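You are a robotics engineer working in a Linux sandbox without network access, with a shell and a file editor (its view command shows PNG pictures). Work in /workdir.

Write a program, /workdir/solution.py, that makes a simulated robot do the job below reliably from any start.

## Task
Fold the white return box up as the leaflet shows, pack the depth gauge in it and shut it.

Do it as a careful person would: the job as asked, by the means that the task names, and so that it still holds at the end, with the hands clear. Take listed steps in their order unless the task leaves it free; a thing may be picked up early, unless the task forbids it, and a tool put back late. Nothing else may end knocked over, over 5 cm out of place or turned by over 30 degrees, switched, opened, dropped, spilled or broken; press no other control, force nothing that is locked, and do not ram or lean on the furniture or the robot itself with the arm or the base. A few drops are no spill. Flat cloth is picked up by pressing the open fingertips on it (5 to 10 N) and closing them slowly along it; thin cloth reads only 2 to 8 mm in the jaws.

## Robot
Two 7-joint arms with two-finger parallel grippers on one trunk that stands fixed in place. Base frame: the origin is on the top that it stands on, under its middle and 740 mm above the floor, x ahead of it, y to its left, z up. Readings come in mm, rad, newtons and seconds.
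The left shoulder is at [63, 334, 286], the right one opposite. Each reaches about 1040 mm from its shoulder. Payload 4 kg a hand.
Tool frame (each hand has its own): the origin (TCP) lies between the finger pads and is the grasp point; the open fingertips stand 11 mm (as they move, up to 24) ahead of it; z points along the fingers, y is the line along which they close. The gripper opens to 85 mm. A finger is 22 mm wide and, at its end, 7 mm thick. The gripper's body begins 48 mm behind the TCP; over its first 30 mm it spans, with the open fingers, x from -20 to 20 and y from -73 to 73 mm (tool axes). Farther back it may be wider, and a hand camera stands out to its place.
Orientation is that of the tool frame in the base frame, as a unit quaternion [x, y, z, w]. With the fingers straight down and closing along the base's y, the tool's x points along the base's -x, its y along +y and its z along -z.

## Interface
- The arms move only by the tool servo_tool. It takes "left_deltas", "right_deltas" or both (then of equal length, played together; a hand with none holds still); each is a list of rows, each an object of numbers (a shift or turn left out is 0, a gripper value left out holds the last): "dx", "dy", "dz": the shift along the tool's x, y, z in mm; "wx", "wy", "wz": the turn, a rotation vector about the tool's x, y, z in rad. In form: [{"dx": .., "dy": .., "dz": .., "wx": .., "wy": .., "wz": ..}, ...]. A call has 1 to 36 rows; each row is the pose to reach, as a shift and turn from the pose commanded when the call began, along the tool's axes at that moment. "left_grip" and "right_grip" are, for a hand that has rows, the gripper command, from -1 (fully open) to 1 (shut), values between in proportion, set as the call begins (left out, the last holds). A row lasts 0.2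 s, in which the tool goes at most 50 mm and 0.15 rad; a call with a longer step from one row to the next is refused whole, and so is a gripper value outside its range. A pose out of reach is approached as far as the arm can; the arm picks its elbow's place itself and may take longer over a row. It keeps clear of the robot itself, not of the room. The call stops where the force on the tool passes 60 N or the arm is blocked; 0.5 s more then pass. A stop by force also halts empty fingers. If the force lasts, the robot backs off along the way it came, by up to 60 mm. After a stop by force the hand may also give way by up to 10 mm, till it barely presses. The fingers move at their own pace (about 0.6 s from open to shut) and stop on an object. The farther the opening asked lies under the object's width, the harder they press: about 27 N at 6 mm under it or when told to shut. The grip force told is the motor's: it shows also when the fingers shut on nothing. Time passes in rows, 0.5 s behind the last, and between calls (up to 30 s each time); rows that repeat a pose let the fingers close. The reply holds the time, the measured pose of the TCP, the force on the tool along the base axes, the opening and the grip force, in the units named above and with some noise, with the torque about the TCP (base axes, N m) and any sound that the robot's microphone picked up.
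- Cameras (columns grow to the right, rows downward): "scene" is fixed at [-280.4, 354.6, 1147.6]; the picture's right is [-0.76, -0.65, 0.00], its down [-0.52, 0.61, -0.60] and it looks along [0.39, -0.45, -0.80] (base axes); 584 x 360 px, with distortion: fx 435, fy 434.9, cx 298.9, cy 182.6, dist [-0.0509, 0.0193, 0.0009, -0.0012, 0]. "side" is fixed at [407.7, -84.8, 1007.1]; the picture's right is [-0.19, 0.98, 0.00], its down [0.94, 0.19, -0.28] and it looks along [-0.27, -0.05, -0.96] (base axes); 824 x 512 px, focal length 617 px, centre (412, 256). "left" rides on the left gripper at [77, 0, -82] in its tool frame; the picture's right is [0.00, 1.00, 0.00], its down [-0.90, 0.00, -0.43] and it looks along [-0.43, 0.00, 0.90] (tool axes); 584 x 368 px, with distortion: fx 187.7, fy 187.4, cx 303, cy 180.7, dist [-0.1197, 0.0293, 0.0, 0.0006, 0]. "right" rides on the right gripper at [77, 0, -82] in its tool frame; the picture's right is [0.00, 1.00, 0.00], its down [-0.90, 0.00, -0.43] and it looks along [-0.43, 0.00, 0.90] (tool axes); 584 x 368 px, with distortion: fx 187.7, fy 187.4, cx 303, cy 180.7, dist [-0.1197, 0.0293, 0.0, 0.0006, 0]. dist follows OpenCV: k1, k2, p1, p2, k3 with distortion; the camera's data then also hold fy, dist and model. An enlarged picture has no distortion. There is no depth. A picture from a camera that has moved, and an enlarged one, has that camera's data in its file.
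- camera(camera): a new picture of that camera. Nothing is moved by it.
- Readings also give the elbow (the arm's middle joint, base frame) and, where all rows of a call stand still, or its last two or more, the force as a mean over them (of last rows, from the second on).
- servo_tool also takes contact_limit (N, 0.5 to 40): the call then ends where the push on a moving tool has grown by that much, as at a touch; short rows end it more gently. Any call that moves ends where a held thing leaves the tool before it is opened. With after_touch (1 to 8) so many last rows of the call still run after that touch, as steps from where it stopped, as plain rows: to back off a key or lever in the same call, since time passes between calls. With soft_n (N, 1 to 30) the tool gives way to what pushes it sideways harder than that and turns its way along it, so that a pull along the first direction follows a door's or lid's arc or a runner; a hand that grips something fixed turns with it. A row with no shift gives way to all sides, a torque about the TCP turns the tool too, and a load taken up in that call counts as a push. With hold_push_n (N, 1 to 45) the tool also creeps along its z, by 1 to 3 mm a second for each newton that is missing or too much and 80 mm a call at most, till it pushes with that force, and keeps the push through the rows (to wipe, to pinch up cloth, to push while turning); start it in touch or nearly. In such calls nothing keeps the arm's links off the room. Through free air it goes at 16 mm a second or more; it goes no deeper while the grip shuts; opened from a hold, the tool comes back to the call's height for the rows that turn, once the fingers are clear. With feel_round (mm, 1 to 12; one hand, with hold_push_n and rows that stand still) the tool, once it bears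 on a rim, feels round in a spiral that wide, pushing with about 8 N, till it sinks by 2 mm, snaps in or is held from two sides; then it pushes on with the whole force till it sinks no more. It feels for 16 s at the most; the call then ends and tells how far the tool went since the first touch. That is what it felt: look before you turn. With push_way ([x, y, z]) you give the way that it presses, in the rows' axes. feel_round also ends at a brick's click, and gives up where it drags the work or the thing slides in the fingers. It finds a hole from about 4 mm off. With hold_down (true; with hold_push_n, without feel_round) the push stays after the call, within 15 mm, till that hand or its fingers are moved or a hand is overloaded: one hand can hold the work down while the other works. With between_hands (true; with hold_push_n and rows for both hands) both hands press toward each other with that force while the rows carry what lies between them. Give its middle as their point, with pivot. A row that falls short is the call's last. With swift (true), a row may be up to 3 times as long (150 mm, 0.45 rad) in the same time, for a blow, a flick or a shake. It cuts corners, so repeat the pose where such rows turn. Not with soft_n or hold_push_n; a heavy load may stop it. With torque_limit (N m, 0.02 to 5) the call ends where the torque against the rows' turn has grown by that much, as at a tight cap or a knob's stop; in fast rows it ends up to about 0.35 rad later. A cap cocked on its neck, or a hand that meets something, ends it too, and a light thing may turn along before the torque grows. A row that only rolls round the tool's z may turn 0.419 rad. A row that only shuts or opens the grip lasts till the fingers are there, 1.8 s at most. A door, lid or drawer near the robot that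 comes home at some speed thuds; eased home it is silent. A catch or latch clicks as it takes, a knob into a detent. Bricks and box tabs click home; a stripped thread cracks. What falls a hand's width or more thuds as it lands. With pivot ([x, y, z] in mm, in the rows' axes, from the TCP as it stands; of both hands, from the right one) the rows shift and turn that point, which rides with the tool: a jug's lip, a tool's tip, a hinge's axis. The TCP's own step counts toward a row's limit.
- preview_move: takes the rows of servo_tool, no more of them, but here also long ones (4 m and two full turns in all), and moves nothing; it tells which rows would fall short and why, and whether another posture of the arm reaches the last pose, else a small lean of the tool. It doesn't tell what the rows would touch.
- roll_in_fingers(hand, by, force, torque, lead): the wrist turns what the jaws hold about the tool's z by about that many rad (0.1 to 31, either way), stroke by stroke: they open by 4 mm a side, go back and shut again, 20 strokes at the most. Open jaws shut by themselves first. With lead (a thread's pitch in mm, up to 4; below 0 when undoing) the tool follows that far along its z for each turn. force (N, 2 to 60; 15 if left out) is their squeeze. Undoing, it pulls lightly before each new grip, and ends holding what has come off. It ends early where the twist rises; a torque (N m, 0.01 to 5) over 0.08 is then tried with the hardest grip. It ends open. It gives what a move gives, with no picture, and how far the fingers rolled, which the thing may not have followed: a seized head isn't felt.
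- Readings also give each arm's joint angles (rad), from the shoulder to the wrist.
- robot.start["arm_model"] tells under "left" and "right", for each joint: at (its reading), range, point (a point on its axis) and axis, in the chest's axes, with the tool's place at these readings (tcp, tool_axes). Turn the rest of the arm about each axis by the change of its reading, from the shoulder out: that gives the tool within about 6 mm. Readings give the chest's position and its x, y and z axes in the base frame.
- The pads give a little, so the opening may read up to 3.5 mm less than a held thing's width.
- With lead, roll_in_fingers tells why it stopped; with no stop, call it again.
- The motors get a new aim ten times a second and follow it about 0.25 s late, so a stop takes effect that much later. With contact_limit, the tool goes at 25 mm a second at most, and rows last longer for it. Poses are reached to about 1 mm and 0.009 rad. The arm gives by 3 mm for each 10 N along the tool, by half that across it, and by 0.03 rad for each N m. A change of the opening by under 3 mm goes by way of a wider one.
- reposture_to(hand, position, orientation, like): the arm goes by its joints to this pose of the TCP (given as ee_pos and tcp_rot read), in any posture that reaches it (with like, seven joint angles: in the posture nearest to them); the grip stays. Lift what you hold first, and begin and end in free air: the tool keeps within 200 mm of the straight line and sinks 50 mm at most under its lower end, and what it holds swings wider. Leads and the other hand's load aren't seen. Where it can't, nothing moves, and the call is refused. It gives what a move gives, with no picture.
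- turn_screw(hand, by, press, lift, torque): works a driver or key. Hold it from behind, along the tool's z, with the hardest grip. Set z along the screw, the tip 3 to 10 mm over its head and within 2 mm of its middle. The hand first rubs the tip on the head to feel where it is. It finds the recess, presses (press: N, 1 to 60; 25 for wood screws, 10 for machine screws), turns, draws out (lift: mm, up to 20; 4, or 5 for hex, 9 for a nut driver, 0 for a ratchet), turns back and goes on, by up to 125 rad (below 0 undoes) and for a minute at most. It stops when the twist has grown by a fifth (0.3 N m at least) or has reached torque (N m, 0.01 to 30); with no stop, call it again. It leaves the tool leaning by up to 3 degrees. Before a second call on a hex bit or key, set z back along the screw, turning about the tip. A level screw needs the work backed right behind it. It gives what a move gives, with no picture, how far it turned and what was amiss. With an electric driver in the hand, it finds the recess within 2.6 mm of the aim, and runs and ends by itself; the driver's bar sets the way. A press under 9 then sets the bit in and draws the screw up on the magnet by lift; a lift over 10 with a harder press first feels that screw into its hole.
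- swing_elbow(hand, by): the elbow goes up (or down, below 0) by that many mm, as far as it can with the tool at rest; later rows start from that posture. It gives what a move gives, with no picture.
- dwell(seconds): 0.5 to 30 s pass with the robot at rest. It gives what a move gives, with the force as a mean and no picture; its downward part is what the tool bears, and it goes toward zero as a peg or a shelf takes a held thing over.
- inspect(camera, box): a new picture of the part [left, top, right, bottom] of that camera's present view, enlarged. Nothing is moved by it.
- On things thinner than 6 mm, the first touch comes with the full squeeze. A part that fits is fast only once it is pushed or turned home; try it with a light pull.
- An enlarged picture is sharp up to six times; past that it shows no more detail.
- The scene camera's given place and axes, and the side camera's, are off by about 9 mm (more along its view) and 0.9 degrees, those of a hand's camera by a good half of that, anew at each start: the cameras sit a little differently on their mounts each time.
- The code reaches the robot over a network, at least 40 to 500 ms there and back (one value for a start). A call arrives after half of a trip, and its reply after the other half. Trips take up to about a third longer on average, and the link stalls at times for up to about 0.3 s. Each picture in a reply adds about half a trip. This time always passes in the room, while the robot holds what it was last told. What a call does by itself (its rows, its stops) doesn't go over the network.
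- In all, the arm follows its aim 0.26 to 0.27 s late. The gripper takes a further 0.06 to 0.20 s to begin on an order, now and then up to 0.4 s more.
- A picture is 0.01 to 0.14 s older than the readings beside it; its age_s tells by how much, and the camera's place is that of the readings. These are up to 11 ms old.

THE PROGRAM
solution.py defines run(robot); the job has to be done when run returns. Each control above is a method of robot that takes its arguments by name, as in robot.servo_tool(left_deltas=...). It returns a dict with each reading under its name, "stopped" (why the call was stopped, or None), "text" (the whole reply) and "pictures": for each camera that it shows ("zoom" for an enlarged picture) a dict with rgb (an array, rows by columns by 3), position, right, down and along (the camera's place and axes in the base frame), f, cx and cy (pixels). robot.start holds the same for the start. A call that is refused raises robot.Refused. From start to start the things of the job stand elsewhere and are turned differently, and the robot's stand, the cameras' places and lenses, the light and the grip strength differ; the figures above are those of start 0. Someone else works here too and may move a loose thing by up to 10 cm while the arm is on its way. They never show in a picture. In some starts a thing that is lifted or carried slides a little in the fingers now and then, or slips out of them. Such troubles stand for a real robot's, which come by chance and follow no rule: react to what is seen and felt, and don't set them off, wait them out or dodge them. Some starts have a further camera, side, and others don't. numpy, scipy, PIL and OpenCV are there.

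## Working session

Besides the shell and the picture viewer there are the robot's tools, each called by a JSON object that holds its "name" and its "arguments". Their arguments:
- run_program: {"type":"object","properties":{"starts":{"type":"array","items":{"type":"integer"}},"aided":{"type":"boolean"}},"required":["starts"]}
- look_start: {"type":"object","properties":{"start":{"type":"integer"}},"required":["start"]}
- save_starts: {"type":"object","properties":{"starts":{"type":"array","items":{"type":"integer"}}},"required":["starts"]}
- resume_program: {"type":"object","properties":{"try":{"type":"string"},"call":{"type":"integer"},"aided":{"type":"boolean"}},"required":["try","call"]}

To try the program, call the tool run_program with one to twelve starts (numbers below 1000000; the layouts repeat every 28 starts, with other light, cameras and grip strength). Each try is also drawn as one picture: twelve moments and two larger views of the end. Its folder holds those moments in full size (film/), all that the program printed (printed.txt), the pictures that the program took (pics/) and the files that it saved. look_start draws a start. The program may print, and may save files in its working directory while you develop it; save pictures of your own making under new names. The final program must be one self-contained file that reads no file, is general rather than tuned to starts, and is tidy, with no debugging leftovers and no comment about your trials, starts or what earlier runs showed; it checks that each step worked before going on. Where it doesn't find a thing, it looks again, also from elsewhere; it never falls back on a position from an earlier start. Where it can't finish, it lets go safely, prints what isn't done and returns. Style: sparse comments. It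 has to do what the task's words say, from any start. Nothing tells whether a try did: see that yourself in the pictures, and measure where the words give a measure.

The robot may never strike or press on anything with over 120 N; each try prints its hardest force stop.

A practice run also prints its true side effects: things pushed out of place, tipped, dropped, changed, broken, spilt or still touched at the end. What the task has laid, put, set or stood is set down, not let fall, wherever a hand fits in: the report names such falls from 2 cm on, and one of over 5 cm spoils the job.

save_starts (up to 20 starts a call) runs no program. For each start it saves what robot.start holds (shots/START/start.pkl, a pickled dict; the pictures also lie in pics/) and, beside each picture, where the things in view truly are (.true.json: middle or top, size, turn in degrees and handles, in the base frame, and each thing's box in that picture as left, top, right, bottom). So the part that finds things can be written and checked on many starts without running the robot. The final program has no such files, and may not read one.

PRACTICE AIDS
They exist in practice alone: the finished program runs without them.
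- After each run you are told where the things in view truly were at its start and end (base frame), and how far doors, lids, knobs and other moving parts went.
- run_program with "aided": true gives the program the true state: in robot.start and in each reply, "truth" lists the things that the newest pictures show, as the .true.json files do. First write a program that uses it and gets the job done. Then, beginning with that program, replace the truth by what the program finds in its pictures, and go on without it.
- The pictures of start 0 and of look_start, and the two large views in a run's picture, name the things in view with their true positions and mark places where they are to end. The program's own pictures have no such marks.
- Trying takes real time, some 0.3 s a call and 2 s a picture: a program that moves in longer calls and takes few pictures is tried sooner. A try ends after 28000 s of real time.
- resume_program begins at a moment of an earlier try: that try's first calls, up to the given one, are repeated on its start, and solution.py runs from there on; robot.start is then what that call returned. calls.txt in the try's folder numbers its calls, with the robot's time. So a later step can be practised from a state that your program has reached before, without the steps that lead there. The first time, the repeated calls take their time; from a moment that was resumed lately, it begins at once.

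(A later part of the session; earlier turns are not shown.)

```bash
cd /workdir && cat src/a_base.py src/b_card.py
```

```text
"""Fold the white return box, pack the depth gauge in it and shut it.

Lengths are mm, angles degrees, forces N. The box frame has its origin under the middle of the
floor panel, X toward the right side and Y toward the lid.
"""
import itertools
import re
from contextlib import suppress

import cv2
import numpy as np
from scipy import ndimage
from scipy.spatial.transform import Rotation

HANDS = ('left', 'right')
OTHER = {'left': 'right', 'right': 'left'}
OUTWARD = {'left': 1, 'right': -1}


class Setback(Exception):
    """A step did not work and may be tried again."""


class GiveUp(Exception):
    """The job cannot be finished."""


# ---------------------------------------------------------------- geometry

def vec(*v):
    return np.array(v, float)


def norm(v):
    return np.sqrt(np.einsum('...i,...i->...', v, v))


def unit(v):
    return v / np.maximum(norm(v), 1e-9)[..., None]


def cs(deg):
    return np.cos(np.radians(deg)), np.sin(np.radians(deg))


def wrap(deg):
    return (deg + 180) % 360 - 180


def bearing(v):
    return np.degrees(np.arctan2(v[..., 1], v[..., 0]))


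def rot(v):
    return Rotation.from_rotvec(v).as_matrix()


def rot_log(R):
    return Rotation.from_matrix(R).as_rotvec()


def rot_z(deg):
    c, s = cs(np.asarray(deg, float))
    o = np.zeros_like(c)
    return np.stack([c, -s, o, s, c, o, o, o, o + 1], -1).reshape(c.shape + (3, 3))


def tool(heading, lean=(0, 0)):
    """Fingers down, the camera toward heading, the hand leaning toward +x and +y by lean."""
    z = unit(vec(-np.tan(np.radians(lean[0])), -np.tan(np.radians(lean[1])), -1))
    x = vec(*cs(heading), 0)
    x = unit(x - z * (x @ z))
    return np.stack([x, np.cross(z, x), z], 1)


def finger_reach(opening):
    return 24.1 - 55 * (1 - np.sqrt(1 - ((opening / 2 - 5) / 57.15) ** 2))


def tip_at(point, R, tip=(0, 0, 24)):
    """The tool pose that puts that tip of the fingers on the point."""
    return np.asarray(point, float) - R @ vec(*tip), R


def finger(point, heading, lean=(0, 0)):
    return tip_at(point, tool(heading, lean))


def raised(pose, dz):
    return pose[0] + vec(0, 0, dz), pose[1]


def above(pose, z):
    return raised(pose, max(0, z - pose[0][2]))


def stacked(poses):
    return np.array([p for p, _ in poses]), np.array([R for _, R in poses])


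def offset(place, origin):
    """The shift and the shorter turn from one place (x, y, yaw) to another."""
    change = place - origin
    return np.where([False, False, True], wrap(change), change)


def place_points(place, points):
    return points @ np.swapaxes(rot_z(place[..., 2]), -1, -2) + (place * vec(1, 1, 0))[..., None, :]


def place_pose(place, pose):
    """A pose in the box frame, seen from the base; place may be an array of places."""
    B = rot_z(place[..., 2])
    return B @ pose[0] + place * vec(1, 1, 0), B @ pose[1]


def box_pose(place, pose):
    B = rot_z(place[2]).T
    return B @ (pose[0] - place * vec(1, 1, 0)), B @ pose[1]


# ---------------------------------------------------------------- arms

UPPER_ARM, FOREARM, WRIST = 420.8, 314.3, 309.5
HAND_BALLS = vec((0, 0, 5, 20), (0, 42, -45, 30), (0, -42, -45, 30), (0, 0, -100, 45), (77, 0, -90, 33),
                 (-55, 0, -115, 28), (0, 0, -170, 45), (0, 0, -240, 45), (0, 0, -WRIST, 52))
ELBOW_PLAY = vec(*[0] * 9, 5, 12, 20, 25, 20, 12, 5, 0)
FOOT, MAST = 47, 22
FOOT_HEIGHTS = vec(110, 340, 340)


class Arms:
    def __init__(self, robot):
        self.robot = robot
        self.state = robot.start
        chest = vec(*robot.start['chest position'])
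        self.shoulder = {}
        for h in HANDS:
            points = robot.start['arm_model'][h]['point']
            self.shoulder[h] = chest + vec(*points[0][:2], points[1][2])
        self.feet = vec((0, 0), *(s[:2] for s in self.shoulder.values()))
        self.aim = {h: self.pose(h) for h in HANDS}
        self.opening = {h: 85 for h in HANDS}
        self.barred = {h: [] for h in HANDS}
        self.heard = ''

    def note(self, reply):
        if 'left_ee_pos' in reply:
            self.state = reply
        return reply

    def pose(self, h):
        return vec(*self.state[h + '_ee_pos']), Rotation.from_quat(self.state[h + '_tcp_rot']).as_matrix()

    def force(self, h):
        return vec(*self.state.get(h + '_mean force', self.state[h + '_contact_force']))

    def gap(self, h):
        return self.state[h + '_opening']

    def dwell(self, seconds):
        self.note(self.robot.dwell(seconds=seconds))

    def deltas(self, h, poses):
        p0, R0 = self.aim[h]
        return [dict(zip(('dx', 'dy', 'dz', 'wx', 'wy', 'wz'), map(float, (*R0.T @ (p - p0), *rot_log(R0.T @ R)))))
                for p, R in poses]

    def move(self, paths, step=45, turn=0.14, hold=0, grip=None, laden=False, **options):
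        """Play the hands' lists of poses together; raises Setback where they are stopped or fall short."""
        count = max(map(len, paths.values()))
        paths = {h: [self.aim[h]] + p + p[-1:] * (count - len(p)) for h, p in paths.items()}
        rows = {h: [] for h in paths}
        for i in range(count):
            legs = {h: (p[i + 1][0] - p[i][0], rot_log(p[i][1].T @ p[i + 1][1])) for h, p in paths.items()}
            n = int(np.ceil(max(max(norm(d) / step, norm(w) / turn, 1e-3) for d, w in legs.values())))
            for h, (d, w) in legs.items():
                rows[h] += [(paths[h][i][0] + d * k / n, paths[h][i][1] @ rot(w * k / n)) for k in range(1, n + 1)]
        for h in rows:
            rows[h] += rows[h][-1:] * hold
        self.opening.update(grip or {})
        total = len(next(iter(rows.values())))
        for part in np.array_split(np.arange(total), -(-total // 36)):
            args = dict(options)
            for h in rows:
                args[h + '_deltas'] = self.deltas(h, [rows[h][k] for k in part])
                args[h + '_grip'] = float(np.clip(1 - self.opening[h] / 42.5, -1, 1))
            reply = self.note(self.robot.servo_tool(**args))
            self.heard += reply.get('heard') or ''
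            self.aim.update({h: rows[h][part[-1]] for h in rows})
            if reply['stopped'] or 'out of reach' in reply['text']:
                wanted, rest = dict(self.aim), re.search(r'row (\d+).*left the tool', reply['stopped'] or '')
                self.settle(*HANDS)
                for h in re.findall(r'(left|right) hand out of reach', reply['text']):
                    self.bar(h, self.aim[h])
                if laden or not rest:
                    raise Setback(reply['stopped'] or 'a pose was out of reach')
                # Card that slips from between the fingers ends a call too, and relaxes both arms.
                rest = {h: rows[h][part[0] + int(rest[1]):] or rows[h][-1:] for h in rows}
                return self.move({h: rest.get(h, [wanted[h]]) for h in HANDS}, step, turn, 2, **options)

    def bar(self, h, pose):
        self.barred[h].append(self.balls(h, *pose)[0][:9, :2])

    def settle(self, *hands):
        """In free air, take the measured pose as the commanded one."""
        for h in hands:
            self.aim[h] = self.pose(h)

    def balls(self, h, p, R):
        """Spheres (centres, radii) that cover the hand and the arm, with the elbow up."""
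        hand = p[..., None, :] + HAND_BALLS[:, :3] @ np.swapaxes(R, -1, -2)
        S, wrist = self.shoulder[h], hand[..., -1, :]
        span = np.clip(norm(wrist - S), 150, 730)[..., None]
        u = unit(wrist - S)
        along = (UPPER_ARM ** 2 - FOREARM ** 2 + span ** 2) / (2 * span)
        elbow = S + u * along + unit(vec(0, 0, 1) - u * u[..., 2:]) * np.sqrt(np.maximum(UPPER_ARM ** 2 - along ** 2, 0))
        links = [wrist + (elbow - wrist) * t for t in (.25, .5, .75, 1)] + [elbow + (S - elbow) * t for t in (.25, .5, .75, 1)]
        return np.concatenate([hand, np.stack(links, -2)], -2), np.r_[HAND_BALLS[:, 3], [50] * 8]

    def drift(self, h):
        return self.balls(h, *self.pose(h))[0][12] - self.state[h + '_elbow']

    def twisted(self, h):
        """Whether the arm has left its plain posture, for which all reaches are worked out."""
        joints = self.state[h + '_joint angles']
        return norm(self.drift(h)) > 140 or abs(joints[2]) > 1.5 or abs(joints[4]) > 2.3

    def lift_elbow(self, h):
        """The elbow drifts aside as the arm works; put it back on top."""
        drift = self.drift(h)
        if norm(drift) > 45 and drift[2] > 2:
            with suppress(self.robot.Refused):
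                self.note(self.robot.swing_elbow(hand=h, by=float(drift[2] + 3)))
            self.settle(h)

    def roll(self, h, p, R):
        """The camera's heading round the tool, counted from the way the arm reaches out."""
        x, z = R[..., 0], R[..., 2]
        level = x - (z - vec(0, 0, 1)) * x[..., 2:] / (z[..., 2:] - 1)
        return wrap(bearing(level) - bearing(p - z * WRIST - self.shoulder[h]))

    def ease(self, h, p, R, centres, radii):
        """How far (about mm) a pose is from the arm's limits and the robot's own feet."""
        wrist, elbow = centres[..., 8, :], centres[..., 12, :]
        span = norm(wrist - self.shoulder[h])
        bend = np.degrees(np.arccos(np.clip(np.sum(unit(wrist - elbow) * R[..., 2], -1), -1, 1)))
        beside = norm(centres[..., :13, None, :2] - self.feet) - [0, *(25 * (g != h) for g in HANDS)]
        feet = np.maximum(beside - FOOT, centres[..., :13, None, 2] - FOOT_HEIGHTS).min(-1)
        pillars = np.minimum(feet, beside[..., 0] - MAST) - radii[:13] - 8
        return np.min([span - 252, 710 - span, 2.5 * (113 - bend), 1.5 * (172 - abs(self.roll(h, p, R))), pillars.min(-1)], 0)

    def apart(self, poses, skip=0):
        """The clearance between the two arms; skip leaves out so many spheres of both hands."""
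        (a, ra), (b, rb) = (self.balls(h, *poses[h]) for h in HANDS)
        gaps = norm(a[..., :, None, :] - b[..., None, :, :]) - (ra + ELBOW_PLAY)[:, None] - rb - ELBOW_PLAY
        gaps[..., :skip, :skip] = 1e3
        return gaps.min((-1, -2))

    def swing(self, h, start, goal, count, bulge=0):
        """Poses along an arc round the shoulder that never rolls the wrist through its stop."""
        S, ends = self.shoulder[h], []
        for p, R in (start, goal):
            lean = np.cross(vec(0, 0, -1), R[:, 2])
            lean = unit(lean) * np.arcsin(min(1, norm(lean)))
            heading = bearing(rot(-lean) @ R[:, 0])
            out = bearing(p - R[:, 2] * WRIST - S)
            ends.append(vec(norm((p - S)[:2]), bearing(p - S), p[2], *lean[:2], out + wrap(heading - out)))
        poses = []
        for t in np.linspace(0, 1, count + 1)[1:]:
            r, a, z, lx, ly, heading = ends[0] + (ends[1] - ends[0]) * t
            poses.append((vec(*(S[:2] + (r + bulge * np.sin(np.pi * t)) * vec(*cs(a))), z), rot(vec(lx, ly, 0)) @ tool(heading)))
        return poses

    def straighten(self, h, pose):
        """Take the pose in the plain posture with the elbow up."""
        side = -OUTWARD[h]
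        out, roll = np.radians(bearing(pose[0] - self.shoulder[h])), np.radians(self.roll(h, *pose))
        try:
            self.note(self.robot.reposture_to(hand=h, position=pose[0].tolist(), like=[side * out, .2, 0, 1.5, 0, 1.4, side * roll],
                                              orientation=Rotation.from_matrix(pose[1]).as_quat().tolist()))
        except self.robot.Refused:
            self.move({h: self.swing(h, self.aim[h], pose, 8)}, hold=2)
        self.settle(h)


# ---------------------------------------------------------------- the card

CARD = 3.0
HALF_X, HALF_Y, WALL = 81.5, 61.5, 39.0
EAR_Y, TOP_Y, INNER_Y, INNER_END = 58.2, 100.5, 107.4, 145.5
LID_Y, FLAP_Y, WING_X, WING = 101.0, 213.7, 77.2, 30.5
BACK = LID_Y - HALF_Y
SIDES = {-1: 'left', 1: 'right'}
GAUGE = vec(92, 52, 19)
SQUARE = 96  # no hinge stays bent farther than this


def panels():
    """name: (parent, outline when flat); the first edge of an outline is its hinge."""
    def across(*half):
        return [(-half[0][0], half[0][1]), *half, *[(-x, y) for x, y in half[:0:-1]]]

    table = {
        'floor': (None, across((HALF_X, -HALF_Y), (HALF_X, HALF_Y))),
        'front': ('floor', across((HALF_X, -HALF_Y), (HALF_X, -TOP_Y))),
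        'top': ('front', across((79.5, -TOP_Y), (79.5, -INNER_Y))),
        'inner': ('top', across((79.5, -INNER_Y), (76, -INNER_END))),
        'back': ('floor', across((HALF_X, HALF_Y), (HALF_X, LID_Y))),
        'lid': ('back', across((WING_X, LID_Y), (WING_X, FLAP_Y))),
        'flap': ('lid', across((72.5, FLAP_Y), (61, 244.7))),
    }
    right = {
        'side': ('floor', [(HALF_X, -EAR_Y), (HALF_X, EAR_Y), (120.5, EAR_Y), (120.5, -EAR_Y)]),
        'front ear': ('side', [(84, -EAR_Y), (119, -EAR_Y), (119, -89), (108.7, -108.8), (84, -108.8)]),
        'back ear': ('side', [(84, EAR_Y), (119, EAR_Y), (119, 85), (108.7, 105.3), (84, 105.3)]),
        'wing': ('lid', [(WING_X, 107), (WING_X, 208), (107.7, 196.3), (107.7, 142.5), (100.5, 125), (88, 112)]),
    }
    for sx, side in SIDES.items():
        for name, (parent, outline) in right.items():
            table[f'{side} {name}'] = (f'{side} side' if parent == 'side' else parent, [(sx * x, y) for x, y in outline])
    return {name: (parent, vec(*outline)) for name, (parent, outline) in table.items()}


class Card:
    """The blank as hinged slabs, with points along their rims to match with pictures."""

    def __init__(self):
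        self.panels = panels()
        self.names = list(self.panels)
        self.slabs, self.axes, rim = [], [], []
        for i, (name, (parent, outline)) in enumerate(self.panels.items()):
            ends = np.roll(outline, -1, 0)
            ways = unit(ends - outline)
            out = ways[:, ::-1] * vec(1, -1)
            out *= np.sign(np.sum(out * (outline - outline.mean(0)), 1))[:, None]
            hinges = [o[:2] for n, (p, o) in self.panels.items() if p == name or (n == name and parent)]
            folded = [any(abs((h - a) @ o).max() < 0.1 for h in hinges) for a, o in zip(outline, out)]
            self.slabs.append((np.r_[np.c_[out, np.zeros(len(out))], [(0, 0, 1), (0, 0, -1)]],
                               np.r_[np.sum(out * outline, 1), CARD, 0], np.r_[folded, 1, 1]))
            self.axes.append(np.cross(vec(*-out[0], 0), vec(0, 0, 1)))
            for a, b, way in zip(outline, ends, ways):
                count = int(norm(b - a) / 6)
                rim += [(i, *(a + (b - a) * (k + .5) / count), z, *way, 0) for k in range(count) for z in (0, CARD)]
        rim = vec(*rim)
        self.owner, self.rim, self.ways = rim[:, 0].astype(int), rim[:, 1:4], rim[:, 4:]

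    def hanging_on(self, hinge):
        return [self.names.index(hinge)] + [i for n, (parent, _) in self.panels.items() if parent == hinge for i in self.hanging_on(n)]

    def frames(self, place, folds):
        """Each panel's turn and shift from the flat blank to the base frame."""
        done = {None: (rot_z(place[2]), vec(*place[:2], 0))}
        for (name, (parent, outline)), axis in zip(self.panels.items(), self.axes):
            R, t = done[parent]
            Q, hinge = rot(axis * np.radians(folds.get(name, 0))), vec(*outline[0], CARD / 2)
            done[name] = R @ Q, t + R @ (hinge - Q @ hinge)
        return np.array([done[n][0] for n in self.names]), np.array([done[n][1] for n in self.names])

    def rim_points(self, frames, pick):
        R, t = (f[self.owner[pick]] for f in frames)
        return np.einsum('nij,nj->ni', R, self.rim[pick]) + t, np.einsum('nij,nj->ni', R, self.ways[pick])

    def outline(self, place, folds):
        return self.rim_points(self.frames(place, folds), slice(None, None, 10))[0]

    def shadow(self, place, folds):
        """Points on the table under the card."""
        patch = ground(place, (280, 280), 8)
        return patch[np.isfinite(self.cast(self.frames(place, folds), vec(*place[:2], 5000), patch)[0])]

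    def cast(self, frames, eye, targets):
        """Along rays from the eye: the share of the way to the first panel, and whether it is white there."""
        rays = np.ascontiguousarray((targets - eye).reshape(-1, 3).T, 'f4')
        depth, white = np.full(rays.shape[1], np.inf), np.zeros(rays.shape[1])
        for (normals, offsets, colour), R, t in zip(self.slabs, *frames):
            normals = normals @ R.T
            rate = normals.astype('f4') @ rays
            reach = (offsets + normals @ (t - eye)).astype('f4')[:, None] / np.where(rate == 0, 1e-9, rate)
            entries = np.where(rate < 0, reach, -np.inf)
            entry = entries.max(0)
            hit = (entry < np.where(rate >= 0, reach, np.inf).min(0)) & (entry > 0) & (entry < depth)
            depth[hit], white[hit] = entry[hit], colour[entries[:, hit].argmax(0)]
        return depth.reshape(targets.shape[:-1]), white.reshape(targets.shape[:-1])
```

{"name": "run_program", "arguments": {"starts": [49,51,15,25,46,29,43,53,50,31,34,39], "aided": true}}

```text
start 49: the program ran to its end; ended at 935 s after 468 calls; force stops 0; side effects: none; picture: runs/078_start49/film.png
truly, at the start (base frame, mm): white return box middle [211.0, -120.0, 2.0], turned 62.0 degrees; depth gauge middle [298.0, 75.0, 10.0], turned 51.0 degrees; white return box inside top [210.0, -119.0, 3.0], turned 62.0 degrees; white return box inner wall middle [323.0, -180.0, 2.0], turned to 0.0 degrees (shut 90.0, open 0.0); white return box left front ear middle [236.0, -248.0, 2.0], turned to -0.0 degrees (shut 90.0, open 0.0); white return box wall top middle [303.0, -169.0, 2.0], turned to -0.0 degrees (shut 90.0, open 0.0); white return box right front ear middle [332.0, -70.0, 2.0], turned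 to -0.0 degrees (shut 90.0, open 0.0); white return box front wall middle [283.0, -159.0, 2.0], turned to -0.0 degrees (shut 90.0, open 0.0); white return box right side middle [259.0, -31.0, 2.0], turned to 0.0 degrees (shut 90.0, open 0.0); white return box left side middle [163.0, -209.0, 2.0], turned to 0.0 degrees (shut 90.0, open 0.0)
truly, at the end (base frame, mm): white return box middle [297.0, 11.0, 2.0], turned -170.0 degrees; depth gauge middle [296.0, 15.0, 13.0], turned 10.0 degrees; white return box inside top [298.0, 9.0, 3.0], turned -170.0 degrees; white return box lid middle [298.0, 6.0, 38.0], turned to 91.5 degrees (shut 90.0, open 0.0); white return box wall top middle [287.0, 68.0, 41.0], turned to 83.2 degrees (shut 90.0, open 0.0); white return box back wall middle [308.0, -50.0, 21.0], turned to 90.6 degrees (shut 90.0, open 0.0); white return box lid flap middle [288.0, 61.0, 21.0], turned to 88.9 degrees (shut 90.0, open 0.0); white return box inner wall middle [288.0, 65.0, 22.0], turned to 95.7 degrees (shut 90.0, open 0.0); white return box right lid wing middle [221.0, -5.0, 24.0], turned to 87.0 degrees (shut 90.0, open 0.0); white return box front wall middle [287.0, 72.0, 21.0], turned to 89.2 degrees (shut 90.0, open 0.0); white return box left lid wing middle [374.0, 21.0, 24.0], turned to 87.0 degrees (shut 90.0, open 0.0); white return box right back ear middle [249.0, -57.0, 21.0], turned to 90.0 degrees (shut 90.0, open 0.0); white return box left back ear middle [366.0, -37.0, 21.0], turned to 90.0 degrees (shut 90.0, open 0.0); white return box right side middle [217.0, -3.0, 21.0], turned to 89.1 degrees (shut 90.0, open 0.0); white return box left side middle [378.0, 25.0, 21.0], turned to 89.1 degrees (shut 90.0, open 0.0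); white return box right front ear middle [231.0, 58.0, 21.0], turned to 89.5 degrees (shut 90.0, open 0.0)
truly, parts that move: white return box inner wall turns from 90 (shut) to 0 (open) degrees: 0 at the start, 0 to 108.1 on the way, 95.7 at the end; white return box left front ear turns from 90 (shut) to 0 (open) degrees: -0 at the start, -68.2 to 145.6 on the way, 89.5 at the end; white return box wall top turns from 90 (shut) to 0 (open) degrees: -0 at the start, -0 to 138.4 on the way, 83.2 at the end; white return box right front ear turns from 90 (shut) to 0 (open) degrees: -0 at the start, -63.7 to 151.2 on the way, 89.5 at the end; white return box front wall turns from 90 (shut) to 0 (open) degrees: -0 at the start, -0.1 to 90.7 on the way, 89.2 at the end; white return box right side turns from 90 (shut) to 0 (open) degrees: 0 at the start, -0.1 to 156.8 on the way, 89.1 at the end; white return box left side turns from 90 (shut) to 0 (open) degrees: 0 at the start, 0 to 158 on the way, 89.1 at the end; white return box left back ear turns from 90 (shut) to 0 (open) degrees: 0 at the start, -68.1 to 150 on the way, 90 at the end
  gauge 288,72,48 -> 300,250,90
  L0  [ 1.   3.5 -0.2] 
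  > 253,-159,115 off -47,-19,-35
  > 271,-146,126 off -9,-6,-4
0 LEFT SIDE t176 272,-145,126 r3 r13
  L8   ls 82/82 
1 RIGHT SIDE t229 272,-144,126 l0 r9
  L11  [0.  1.5 0.6] rs 81/82 
  > 305,-22,170 off 
2 RIGHT EARS t300 305,-22,170 l2 r16
  L16   rfe 81/82 rbe 81/81 
3 LEFT EARS t338 305,-22,170 r3 r27
  L19   lfe 82/79 lbe 79/82 
4 TOP t376 305,-22,170 l1 r27
  L22  [-1.7  1.   0.3] top 65/74 
5 FRONT WALL t422 303,-23,170 l1 r29
  L24n FAILED [-2.1 -0.7  0.3] 
  L25  [-1.6  0.5  0.5] top 69/67 fro 41/42 
6 INNER WALL t462 302,-25,171 l4 r29
  L28   inn 29/13 top 87/74 fro 52/50 
6 INNER WALL t511 303,-26,170 l4 r28
   heard click, click
  L31  [ 3.4  0.5 -1. ] inn 96/97 top 82/81 fro 89/89 
7 LEFT WING t557 306,-27,169 r3 r24
  L34   lw 56/60 
8 RIGHT WING t604 299,-25,170 l2 r29
  L37   rw 57/60 
  > 301,2,190 off 
9 FLAP t664 301,2,190 r3 r29
  L42   fla 70/71 
10 LID OFF THE TABLE t708 301,2,189 r5 r28
  L45   bac 25/25 
11 BACK WALL t740 300,4,190 r5 r28
  L48   bac 46/47 lid 23/21 
12 DEPTH GAUGE t776 301,1,190 l0 r30
depth gauge: the gauge is not in the fingers
12 DEPTH GAUGE t805 301,3,189 l0 r30
  gauge 311,192,90 -> 300,7,10
13 WINGS t842 301,2,190 r3 r19
  L55   bac 86/88 rw 85/84 lid 54/52 lw 85/84 
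14 FLAP AND LID t895 297,8,189 r5 r28
  L58  [ 2.8  1.7 -0.1] bac 90/91 lid 91/92 fla 88/89 
The box is folded, packed and shut.
real 647 cpu 51 elbows 9 [73.7 33.4  1.5]

start 51: the program ran to its end; ended at 1130 s after 519 calls; force stops 0; side effects: none; picture: runs/078_start51/film.png
truly, at the start (base frame, mm): white return box middle [172.0, -115.0, 2.0], turned 113.0 degrees; depth gauge middle [68.0, 121.0, 10.0], turned 154.0 degrees; white return box inside top [171.0, -116.0, 3.0], turned 113.0 degrees; white return box inner wall middle [289.0, -66.0, 2.0], turned to 0.0 degrees (shut 90.0, open 0.0); white return box wall top middle [268.0, -75.0, 2.0], turned to -0.0 degrees (shut 90.0, open 0.0); white return box front wall middle [247.0, -84.0, 2.0], turned to -0.0 degrees (shut 90.0, open 0.0); white return box right front ear middle [209.0, 10.0, 2.0], turned to -0.0 degrees (shut 90.0, open 0.0); white return box left front ear middle [287.0, -176.0, 2.0], turned to -0.0 degrees (shut 90.0, open 0.0); white return box right side middle [133.0, -22.0, 2.0], turned to 0.0 degrees (shut 90.0, open 0.0); white return box left side middle [212.0, -208.0, 2.0], turned to 0.0 degrees (shut 90.0, open 0.0); white return box back wall middle [97.0, -147.0, 2.0], turned to -0.0 degrees (shut 90.0, open 0.0); white return box right back ear middle [59.0, -53.0, 2.0], turned to 0.0 degrees (shut 90.0, open 0.0); white return box left back ear middle [137.0, -239.0, 2.0], turned to 0.0 degrees (shut 90.0, open 0.0)
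truly, at the end (base frame, mm): white return box middle [256.0, 34.0, 2.0], turned -21.0 degrees; depth gauge middle [254.0, 31.0, 13.0], turned 159.0 degrees; white return box inside top [256.0, 35.0, 3.0], turned -21.0 degrees; white return box lid middle [257.0, 38.0, 39.0], turned to 90.7 degrees (shut 90.0, open 0.0); white return box wall top middle [235.0, -21.0, 41.0], turned to 86.7 degrees (shut 90.0, open 0.0); white return box lid flap middle [238.0, -14.0, 23.0], turned to 89.6 degrees (shut 90.0, open 0.0); white return box back wall middle [277.0, 91.0, 21.0], turned to 90.6 degrees (shut 90.0, open 0.0); white return box inner wall middle [236.0, -17.0, 22.0], turned to 92.2 degrees (shut 90.0, open 0.0); white return box front wall middle [234.0, -24.0, 21.0], turned to 89.2 degrees (shut 90.0, open 0.0); white return box right lid wing middle [329.0, 9.0, 25.0], turned to 86.9 degrees (shut 90.0, open 0.0); white return box left lid wing middle [184.0, 64.0, 25.0], turned to 86.9 degrees (shut 90.0, open 0.0); white return box right back ear middle [332.0, 67.0, 21.0], turned to 90.0 degrees (shut 90.0, open 0.0); white return box left back ear middle [221.0, 109.0, 21.0], turned to 90.0 degrees (shut 90.0, open 0.0); white return box right side middle [332.0, 5.0, 21.0], turned to 89.0 degrees (shut 90.0, open 0.0); white return box left side middle [179.0, 63.0, 21.0], turned to 89.0 degrees (shut 90.0, open 0.0); white return box right front ear middle [289.0, -41.0, 21.0], turned to 89.5 degrees (shut 90.0, open 0.0)
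truly, parts that move: white return box inner wall turns from 90 (shut) to 0 (open) degrees: 0 at the start, 0 to 107.3 on the way, 92.2 at the end; white return box wall top turns from 90 (shut) to 0 (open) degrees: -0 at the start, -0 to 141.6 on the way, 86.7 at the end; white return box front wall turns from 90 (shut) to 0 (open) degrees: -0 at the start, -0.1 to 90.8 on the way, 89.2 at the end; white return box right front ear turns from 90 (shut) to 0 (open) degrees: -0 at the start, -67.4 to 153 on the way, 89.5 at the end; white return box left front ear turns from 90 (shut) to 0 (open) degrees: -0 at the start, -69.9 to 147.6 on the way, 89.5 at the end; white return box right side turns from 90 (shut) to 0 (open) degrees: 0 at the start, 0 to 157.9 on the way, 89 at the end; white return box left side turns from 90 (shut) to 0 (open) degrees: 0 at the start, -0.1 to 158.3 on the way, 89 at the end; white return box back wall turns from 90 (shut) to 0 (open) degrees: -0 at the start, -0.2 to 90.7 on the way, 90.6 at the end
  > 247,-118,100 off -33,2,10
  > 269,-121,93 off -11,-1,3
0 RIGHT SIDE t131 270,-121,93 l1 r26
  L7   rs 82/82 
  gauge 72,119,160 -> 250,-500,90
  > 280,105,90 off 
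1 LEFT SIDE t268 280,105,90 r5 r26
  L13   ls 82/82 
2 LEFT EARS t313 279,105,90 r5 r17
  L16   lfe 82/80 lbe 80/81 
  > 246,-56,-10 off 6,4,0
  > 258,-79,-20 off 
3 RIGHT EARS t420 258,-79,-20 r5 r23
  L23   rfe 81/83 rbe 82/82 
  > 256,139,-20 off 
  > 264,180,0 off 
4 TOP t526 264,180,0 r5 r24
  L30  [0.1 2.7 0.1] top 74/76 
5 FRONT WALL t572 263,184,0 r5 r24
  L32n FAILED  
  L33   top 73/71 fro 42/42 
6 INNER WALL t613 262,182,-1 r8 r25
   heard click, click
  L36  [ 3.7 -0.5  0.6] inn 96/98 top 82/81 fro 89/89 
  > 217,-40,-11 off 
7 LEFT WING t699 217,-40,-11 r4 r24
  L41   lw 52/58 
8 RIGHT WING t750 219,-40,-10 r4 r16
  L44   rw 55/60 
  > 238,-119,-10 off 
9 FLAP t833 238,-119,-10 l1 r30
  L49   fla 67/69 
  > 258,41,-9 off 
10 LID OFF THE TABLE t901 258,41,-9 l3 r29
  L54   bac 25/24 
11 BACK WALL t931 259,40,-10 l1 r11
  L56n FAILED  
  L57   bac 45/47 lid 22/21 
12 DEPTH GAUGE t967 259,41,-10 r0 r30
  gauge 253,-494,90 -> 257,35,170
  > 260,39,-20 off 
13 WINGS t1036 260,39,-20 l0 r15
  L65   bac 89/89 lw 85/86 lid 55/55 rw 85/86 
14 FLAP AND LID t1085 257,35,-21 l1 r8
  L68  [ 2.1 -1.7  0.3] bac 89/91 lid 91/91 fla 88/90 
The box is folded, packed and shut.
real 729 cpu 75 elbows 11 [73.6 43.3  1.4]

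start 15: the program ran to its end; ended at 1692 s after 723 calls; force stops 0; side effects: none; picture: runs/078_start15/film.png
truly, at the start (base frame, mm): white return box middle [89.0, -168.0, 2.0], turned 177.0 degrees; depth gauge middle [59.0, 173.0, 10.0], turned 70.0 degrees; white return box inside top [88.0, -170.0, 3.0], turned 177.0 degrees
truly, at the end (base frame, mm): white return box middle [161.0, 65.0, 2.0], turned 171.0 degrees; depth gauge middle [165.0, 68.0, 13.0], turned 170.0 degrees; white return box inside top [160.0, 63.0, 3.0], turned 171.0 degrees; white return box lid middle [160.0, 60.0, 37.0], turned to 92.7 degrees (shut 90.0, open 0.0); white return box wall top middle [170.0, 122.0, 41.0], turned to 86.4 degrees (shut 90.0, open 0.0); white return box back wall middle [151.0, 4.0, 21.0], turned to 90.6 degrees (shut 90.0, open 0.0); white return box inner wall middle [169.0, 119.0, 22.0], turned to 92.5 degrees (shut 90.0, open 0.0); white return box lid flap middle [169.0, 115.0, 19.0], turned to 87.6 degrees (shut 90.0, open 0.0); white return box front wall middle [171.0, 126.0, 21.0], turned to 89.2 degrees (shut 90.0, open 0.0); white return box left lid wing middle [237.0, 49.0, 23.0], turned to 87.1 degrees (shut 90.0, open 0.0); white return box left back ear middle [210.0, -2.0, 21.0], turned to 90.0 degrees (shut 90.0, open 0.0); white return box right back ear middle [93.0, 17.0, 21.0], turned to 90.0 degrees (shut 90.0, open 0.0); white return box left side middle [241.0, 52.0, 21.0], turned to 89.7 degrees (shut 90.0, open 0.0); white return box right side middle [80.0, 78.0, 21.0], turned to 89.6 degrees (shut 90.0, open 0.0); white return box left front ear middle [227.0, 113.0, 21.0], turned to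 89.5 degrees (shut 90.0, open 0.0)
truly, parts that move: white return box left side turns from 90 (shut) to 0 (open) degrees: 0 at the start, 0 to 149.4 on the way, 89.7 at the end; white return box left back ear turns from 90 (shut) to 0 (open) degrees: 0 at the start, -37.4 to 150.9 on the way, 90 at the end; white return box left front ear turns from 90 (shut) to 0 (open) degrees: -0 at the start, -37.4 to 149.5 on the way, 89.5 at the end; white return box left lid wing turns from 90 (shut) to 0 (open) degrees: 0 at the start, 0 to 113.9 on the way, 87.1 at the end; white return box back wall turns from 90 (shut) to 0 (open) degrees: -0 at the start, -0.3 to 90.7 on the way, 90.6 at the end; white return box right side turns from 90 (shut) to 0 (open) degrees: 0 at the start, 0 to 158.9 on the way, 89.6 at the end; white return box front wall turns from 90 (shut) to 0 (open) degrees: -0 at the start, -0 to 90.7 on the way, 89.2 at the end; white return box right back ear turns from 90 (shut) to 0 (open) degrees: 0 at the start, -71.8 to 147.9 on the way, 90 at the end
0 LEFT SIDE t51 88,-167,-183 l2 r12
  L3   ls 79/80 
  > 198,-42,-260 off 
1 RIGHT SIDE t121 198,-42,-260 l1 r6
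  L8   rs 83/83 
  gauge 61,169,70 -> 50,-600,-180
  > 142,-156,-360 off 
2 RIGHT EARS t268 142,-156,-360 l2 r9
   REACH ['left hand out of reach, approached as far as the arm can: row 10 (row 10: the arm would meet the other arm; short by 9.0 mm and 0.0 rad)']
right ears: a pose was out of reach
   REACH ['left hand out of reach, approached as far as the arm can: row 1 (row 1: the arm would meet the other arm; short by 19.0 mm and 0.0 rad)']
   REACH ['left hand out of reach, approached as far as the arm can: row 2 (row 2: the arm would meet the other arm; short by 25.0 mm and 0.0 rad)']
  L14  [-2.1  0.9 -0.1] rbe -34/-35 rfe 32/41 
  > 142,-140,-350 off 
2 RIGHT EARS t364 142,-140,-350 l2 r10
  L19   rbe 78/81 rfe 2/81 
  L20   rfe 2/81 
  L21   rfe 2/81 
  > 180,-118,-361 off 
  L22   rfe 2/81 
  L23   rfe 2/81 
  > 183,100,-360 off 
  L24  [-1.6 -0.6 -0.3] rfe 2/81 
  L25   rfe 2/81 
  > 161,140,-380 off 
  L26   rfe 2/81 
  L27   rfe 2/81 
  > 122,140,-371 off 
2 RIGHT EARS t500 122,140,-371 r4 r10
  L28   rfe 2/81 
  L29n   rfe 2/81 
  L30   rbe 80/81 rfe 88/87 
  > 156,140,-470 off 
  > 142,160,-540 off 
3 LEFT EARS t606 142,160,-540 r4 r12
  L37   lbe 80/82 lfe 80/81 
  > 99,177,-620 off 
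  > 80,159,-630 off 
4 TOP t728 80,159,-630 r4 r17
  L44   top 68/76 
5 FRONT WALL t777 79,157,-630 r4 r16
  L47   fro 41/42 top 73/72 
  > 121,134,-640 off 
6 INNER WALL t856 121,134,-640 r7 r15
   heard click, click
  L52  [0.8 3.4 0.6] fro 89/89 top 82/80 inn 96/99 
  > 156,19,-551 off 
  > 161,-0,-560 off 
7 LEFT WING t970 161,-0,-560 l0 r6
  L59   lw 57/61 
  > 139,101,-440 off 
  > 161,23,-351 off 
  > 159,3,-340 off 
8 RIGHT WING t1096 159,3,-340 r3 r9
  L68   rw 52/60 
  > 78,179,-260 off 
9 FLAP t1178 78,179,-260 l0 r15
  L73   fla 66/68 
  > 156,42,-320 off 
  > 161,58,-380 off 
  > 162,78,-390 off 
10 LID OFF THE TABLE t1316 162,78,-390 l3 r15
  L82   bac 27/26 
  > 139,158,-440 off 
11 BACK WALL t1387 139,158,-440 r3 r22
  L87   bac 47/47 lid 23/22 
12 DEPTH GAUGE t1438 140,158,-440 r0 r17
  gauge 50,-600,180 -> 134,157,281
  > 137,139,-470 off 
  > 161,60,-550 off 
13 WINGS t1569 161,60,-550 l1 r-9
  L97   lw 85/87 bac 90/90 lid 56/55 rw 85/87 
14 FLAP AND LID t1634 160,65,-549 r5 r-11
  L100   bac 93/91 lid 91/93 fla 88/88 
The box is folded, packed and shut.
real 1065 cpu 86 elbows 18 [100.5  36.1   1.9]

start 25: the program ran to its end; ended at 1450 s after 625 calls; force stops 0; side effects: none; picture: runs/078_start25/film.png
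truly, at the start (base frame, mm): white return box middle [182.0, -85.0, 2.0], turned 111.0 degrees; depth gauge middle [187.0, 115.0, 10.0], turned 28.0 degrees; white return box inside top [180.0, -86.0, 3.0], turned 111.0 degrees; white return box left front ear middle [295.0, -149.0, 2.0], turned to -0.0 degrees (shut 90.0, open 0.0); white return box inner wall middle [300.0, -39.0, 2.0], turned to -0.0 degrees (shut 90.0, open 0.0); white return box left side middle [219.0, -180.0, 2.0], turned to 0.0 degrees (shut 90.0, open 0.0); white return box wall top middle [279.0, -47.0, 2.0], turned to -0.0 degrees (shut 90.0, open 0.0)
truly, at the end (base frame, mm): white return box middle [233.0, 34.0, 2.0], turned -22.0 degrees; white return box inside top [233.0, 36.0, 3.0], turned -22.0 degrees; white return box lid middle [234.0, 39.0, 39.0], turned to 90.7 degrees (shut 90.0, open 0.0); white return box wall top middle [211.0, -20.0, 41.0], turned to 86.6 degrees (shut 90.0, open 0.0); white return box back wall middle [255.0, 92.0, 21.0], turned to 90.6 degrees (shut 90.0, open 0.0); white return box inner wall middle [213.0, -16.0, 22.0], turned to 92.3 degrees (shut 90.0, open 0.0); white return box front wall middle [210.0, -23.0, 21.0], turned to 89.2 degrees (shut 90.0, open 0.0); white return box left lid wing middle [161.0, 65.0, 25.0], turned to 87.0 degrees (shut 90.0, open 0.0); white return box right back ear middle [309.0, 67.0, 21.0], turned to 90.0 degrees (shut 90.0, open 0.0); white return box left back ear middle [199.0, 110.0, 21.0], turned to 90.0 degrees (shut 90.0, open 0.0); white return box right side middle [309.0, 4.0, 21.0], turned to 89.0 degrees (shut 90.0, open 0.0); white return box left side middle [157.0, 64.0, 21.0], turned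 to 89.4 degrees (shut 90.0, open 0.0); white return box right front ear middle [265.0, -41.0, 21.0], turned to 89.5 degrees (shut 90.0, open 0.0); white return box left front ear middle [158.0, 1.0, 21.0], turned to 89.5 degrees (shut 90.0, open 0.0)
truly, parts that move: white return box left front ear turns from 90 (shut) to 0 (open) degrees: -0 at the start, -72.1 to 150.7 on the way, 89.5 at the end; white return box inner wall turns from 90 (shut) to 0 (open) degrees: -0 at the start, -0 to 109.1 on the way, 92.3 at the end; white return box left side turns from 90 (shut) to 0 (open) degrees: 0 at the start, 0 to 158.9 on the way, 89.4 at the end; white return box wall top turns from 90 (shut) to 0 (open) degrees: -0 at the start, -0 to 137.2 on the way, 86.6 at the end; white return box front wall turns from 90 (shut) to 0 (open) degrees: -0 at the start, -0 to 90.8 on the way, 89.2 at the end; white return box left back ear turns from 90 (shut) to 0 (open) degrees: 0 at the start, -72.1 to 152.4 on the way, 90 at the end; white return box right front ear turns from 90 (shut) to 0 (open) degrees: -0 at the start, -72.1 to 150.2 on the way, 89.5 at the end; white return box back wall turns from 90 (shut) to 0 (open) degrees: -0 at the start, -0.2 to 90.7 on the way, 90.6 at the end
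right side: the gauge has slid in the fingers and touches the table
  > 208,-57,120 off -12,-17,-10
  > 217,-42,128 off 
0 RIGHT SIDE t194 218,-42,128 l0 r14
  L8   rs 85/83 
  > 199,-78,129 off 
1 LEFT SIDE t285 199,-78,129 r3 r19
  L13   ls 82/84 
  > 239,-61,90 off 
2 RIGHT EARS t363 239,-61,90 l1 r10
  L18   rfe 82/82 rbe 83/83 
  > 162,138,180 off 
  > 140,161,180 off 
3 LEFT EARS t480 140,161,180 r4 r11
  L25   lfe 83/82 lbe 80/83 
  > 160,141,260 off 
  > 245,322,350 off 
  > 223,399,370 off 
4 TOP t616 223,399,370 r3 r18
  L33n FAILED  
  L34   top 75/74 
5 FRONT WALL t663 223,402,370 r3 r18
  L36n FAILED  
  L37   top 72/70 fro 45/43 
  > 241,281,350 off 
  > 221,262,350 off 
6 INNER WALL t765 221,262,350 r8 r28
   heard click, click
  L44  [3.  0.  1.2] inn 96/98 top 82/81 fro 88/89 
  > 155,158,238 off 
  > 121,161,221 off 
7 LEFT WING t875 121,161,221 l0 r27
  L51   lw 56/61 
8 RIGHT WING t920 121,161,220 l2 r10
  L54   rw 50/57 
  > 222,120,190 off 
9 FLAP t1018 222,120,190 r5 r22
  L59   fla 70/70 
  > 198,-61,219 off 
10 LID OFF THE TABLE t1093 198,-61,219 r5 r22
  L64   bac 24/23 
  > 180,-138,280 off 
11 BACK WALL t1165 180,-138,280 l2 r27
  L68n FAILED  
  L69   bac 48/47 lid 20/21 
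  > 201,-80,330 off 
12 DEPTH GAUGE t1252 201,-80,330 r0 r30
depth gauge: the gauge is not in the fingers
12 DEPTH GAUGE t1280 201,-80,330 r0 r30
  gauge 227,-503,270 -> 197,-84,330
  > 239,41,340 off 
13 WINGS t1348 239,41,340 l0 r0
  L80   bac 89/89 lw 85/86 rw 85/86 lid 55/53 
14 FLAP AND LID t1400 233,37,338 l1 r-11
  L83  [ 1.8 -0.7  0.6] bac 92/91 lid 91/91 fla 88/90 
The box is folded, packed and shut.
real 913 cpu 86 elbows 17 [70.6 39.3  1.6]

start 46: the program ran to its end; ended at 980 s after 426 calls; force stops 0; side effects: none; picture: runs/078_start46/film.png
truly, at the start (base frame, mm): white return box middle [214.0, -99.0, 2.0], turned 86.0 degrees; depth gauge middle [235.0, 80.0, 10.0], turned -135.0 degrees; white return box inside top [212.0, -99.0, 3.0], turned 86.0 degrees; white return box left front ear middle [289.0, -206.0, 2.0], turned to -0.0 degrees (shut 90.0, open 0.0); white return box right front ear middle [303.0, -5.0, 2.0], turned to -0.0 degrees (shut 90.0, open 0.0); white return box inner wall middle [340.0, -108.0, 2.0], turned to -0.0 degrees (shut 90.0, open 0.0); white return box wall top middle [318.0, -107.0, 2.0], turned to -0.0 degrees (shut 90.0, open 0.0); white return box front wall middle [295.0, -105.0, 2.0], turned to -0.0 degrees (shut 90.0, open 0.0); white return box left side middle [206.0, -200.0, 2.0], turned to 0.0 degrees (shut 90.0, open 0.0); white return box right side middle [221.0, 2.0, 2.0], turned to 0.0 degrees (shut 90.0, open 0.0); white return box right back ear middle [141.0, 7.0, 2.0], turned to 0.0 degrees (shut 90.0, open 0.0); white return box left back ear middle [126.0, -194.0, 2.0], turned to 0.0 degrees (shut 90.0, open 0.0)
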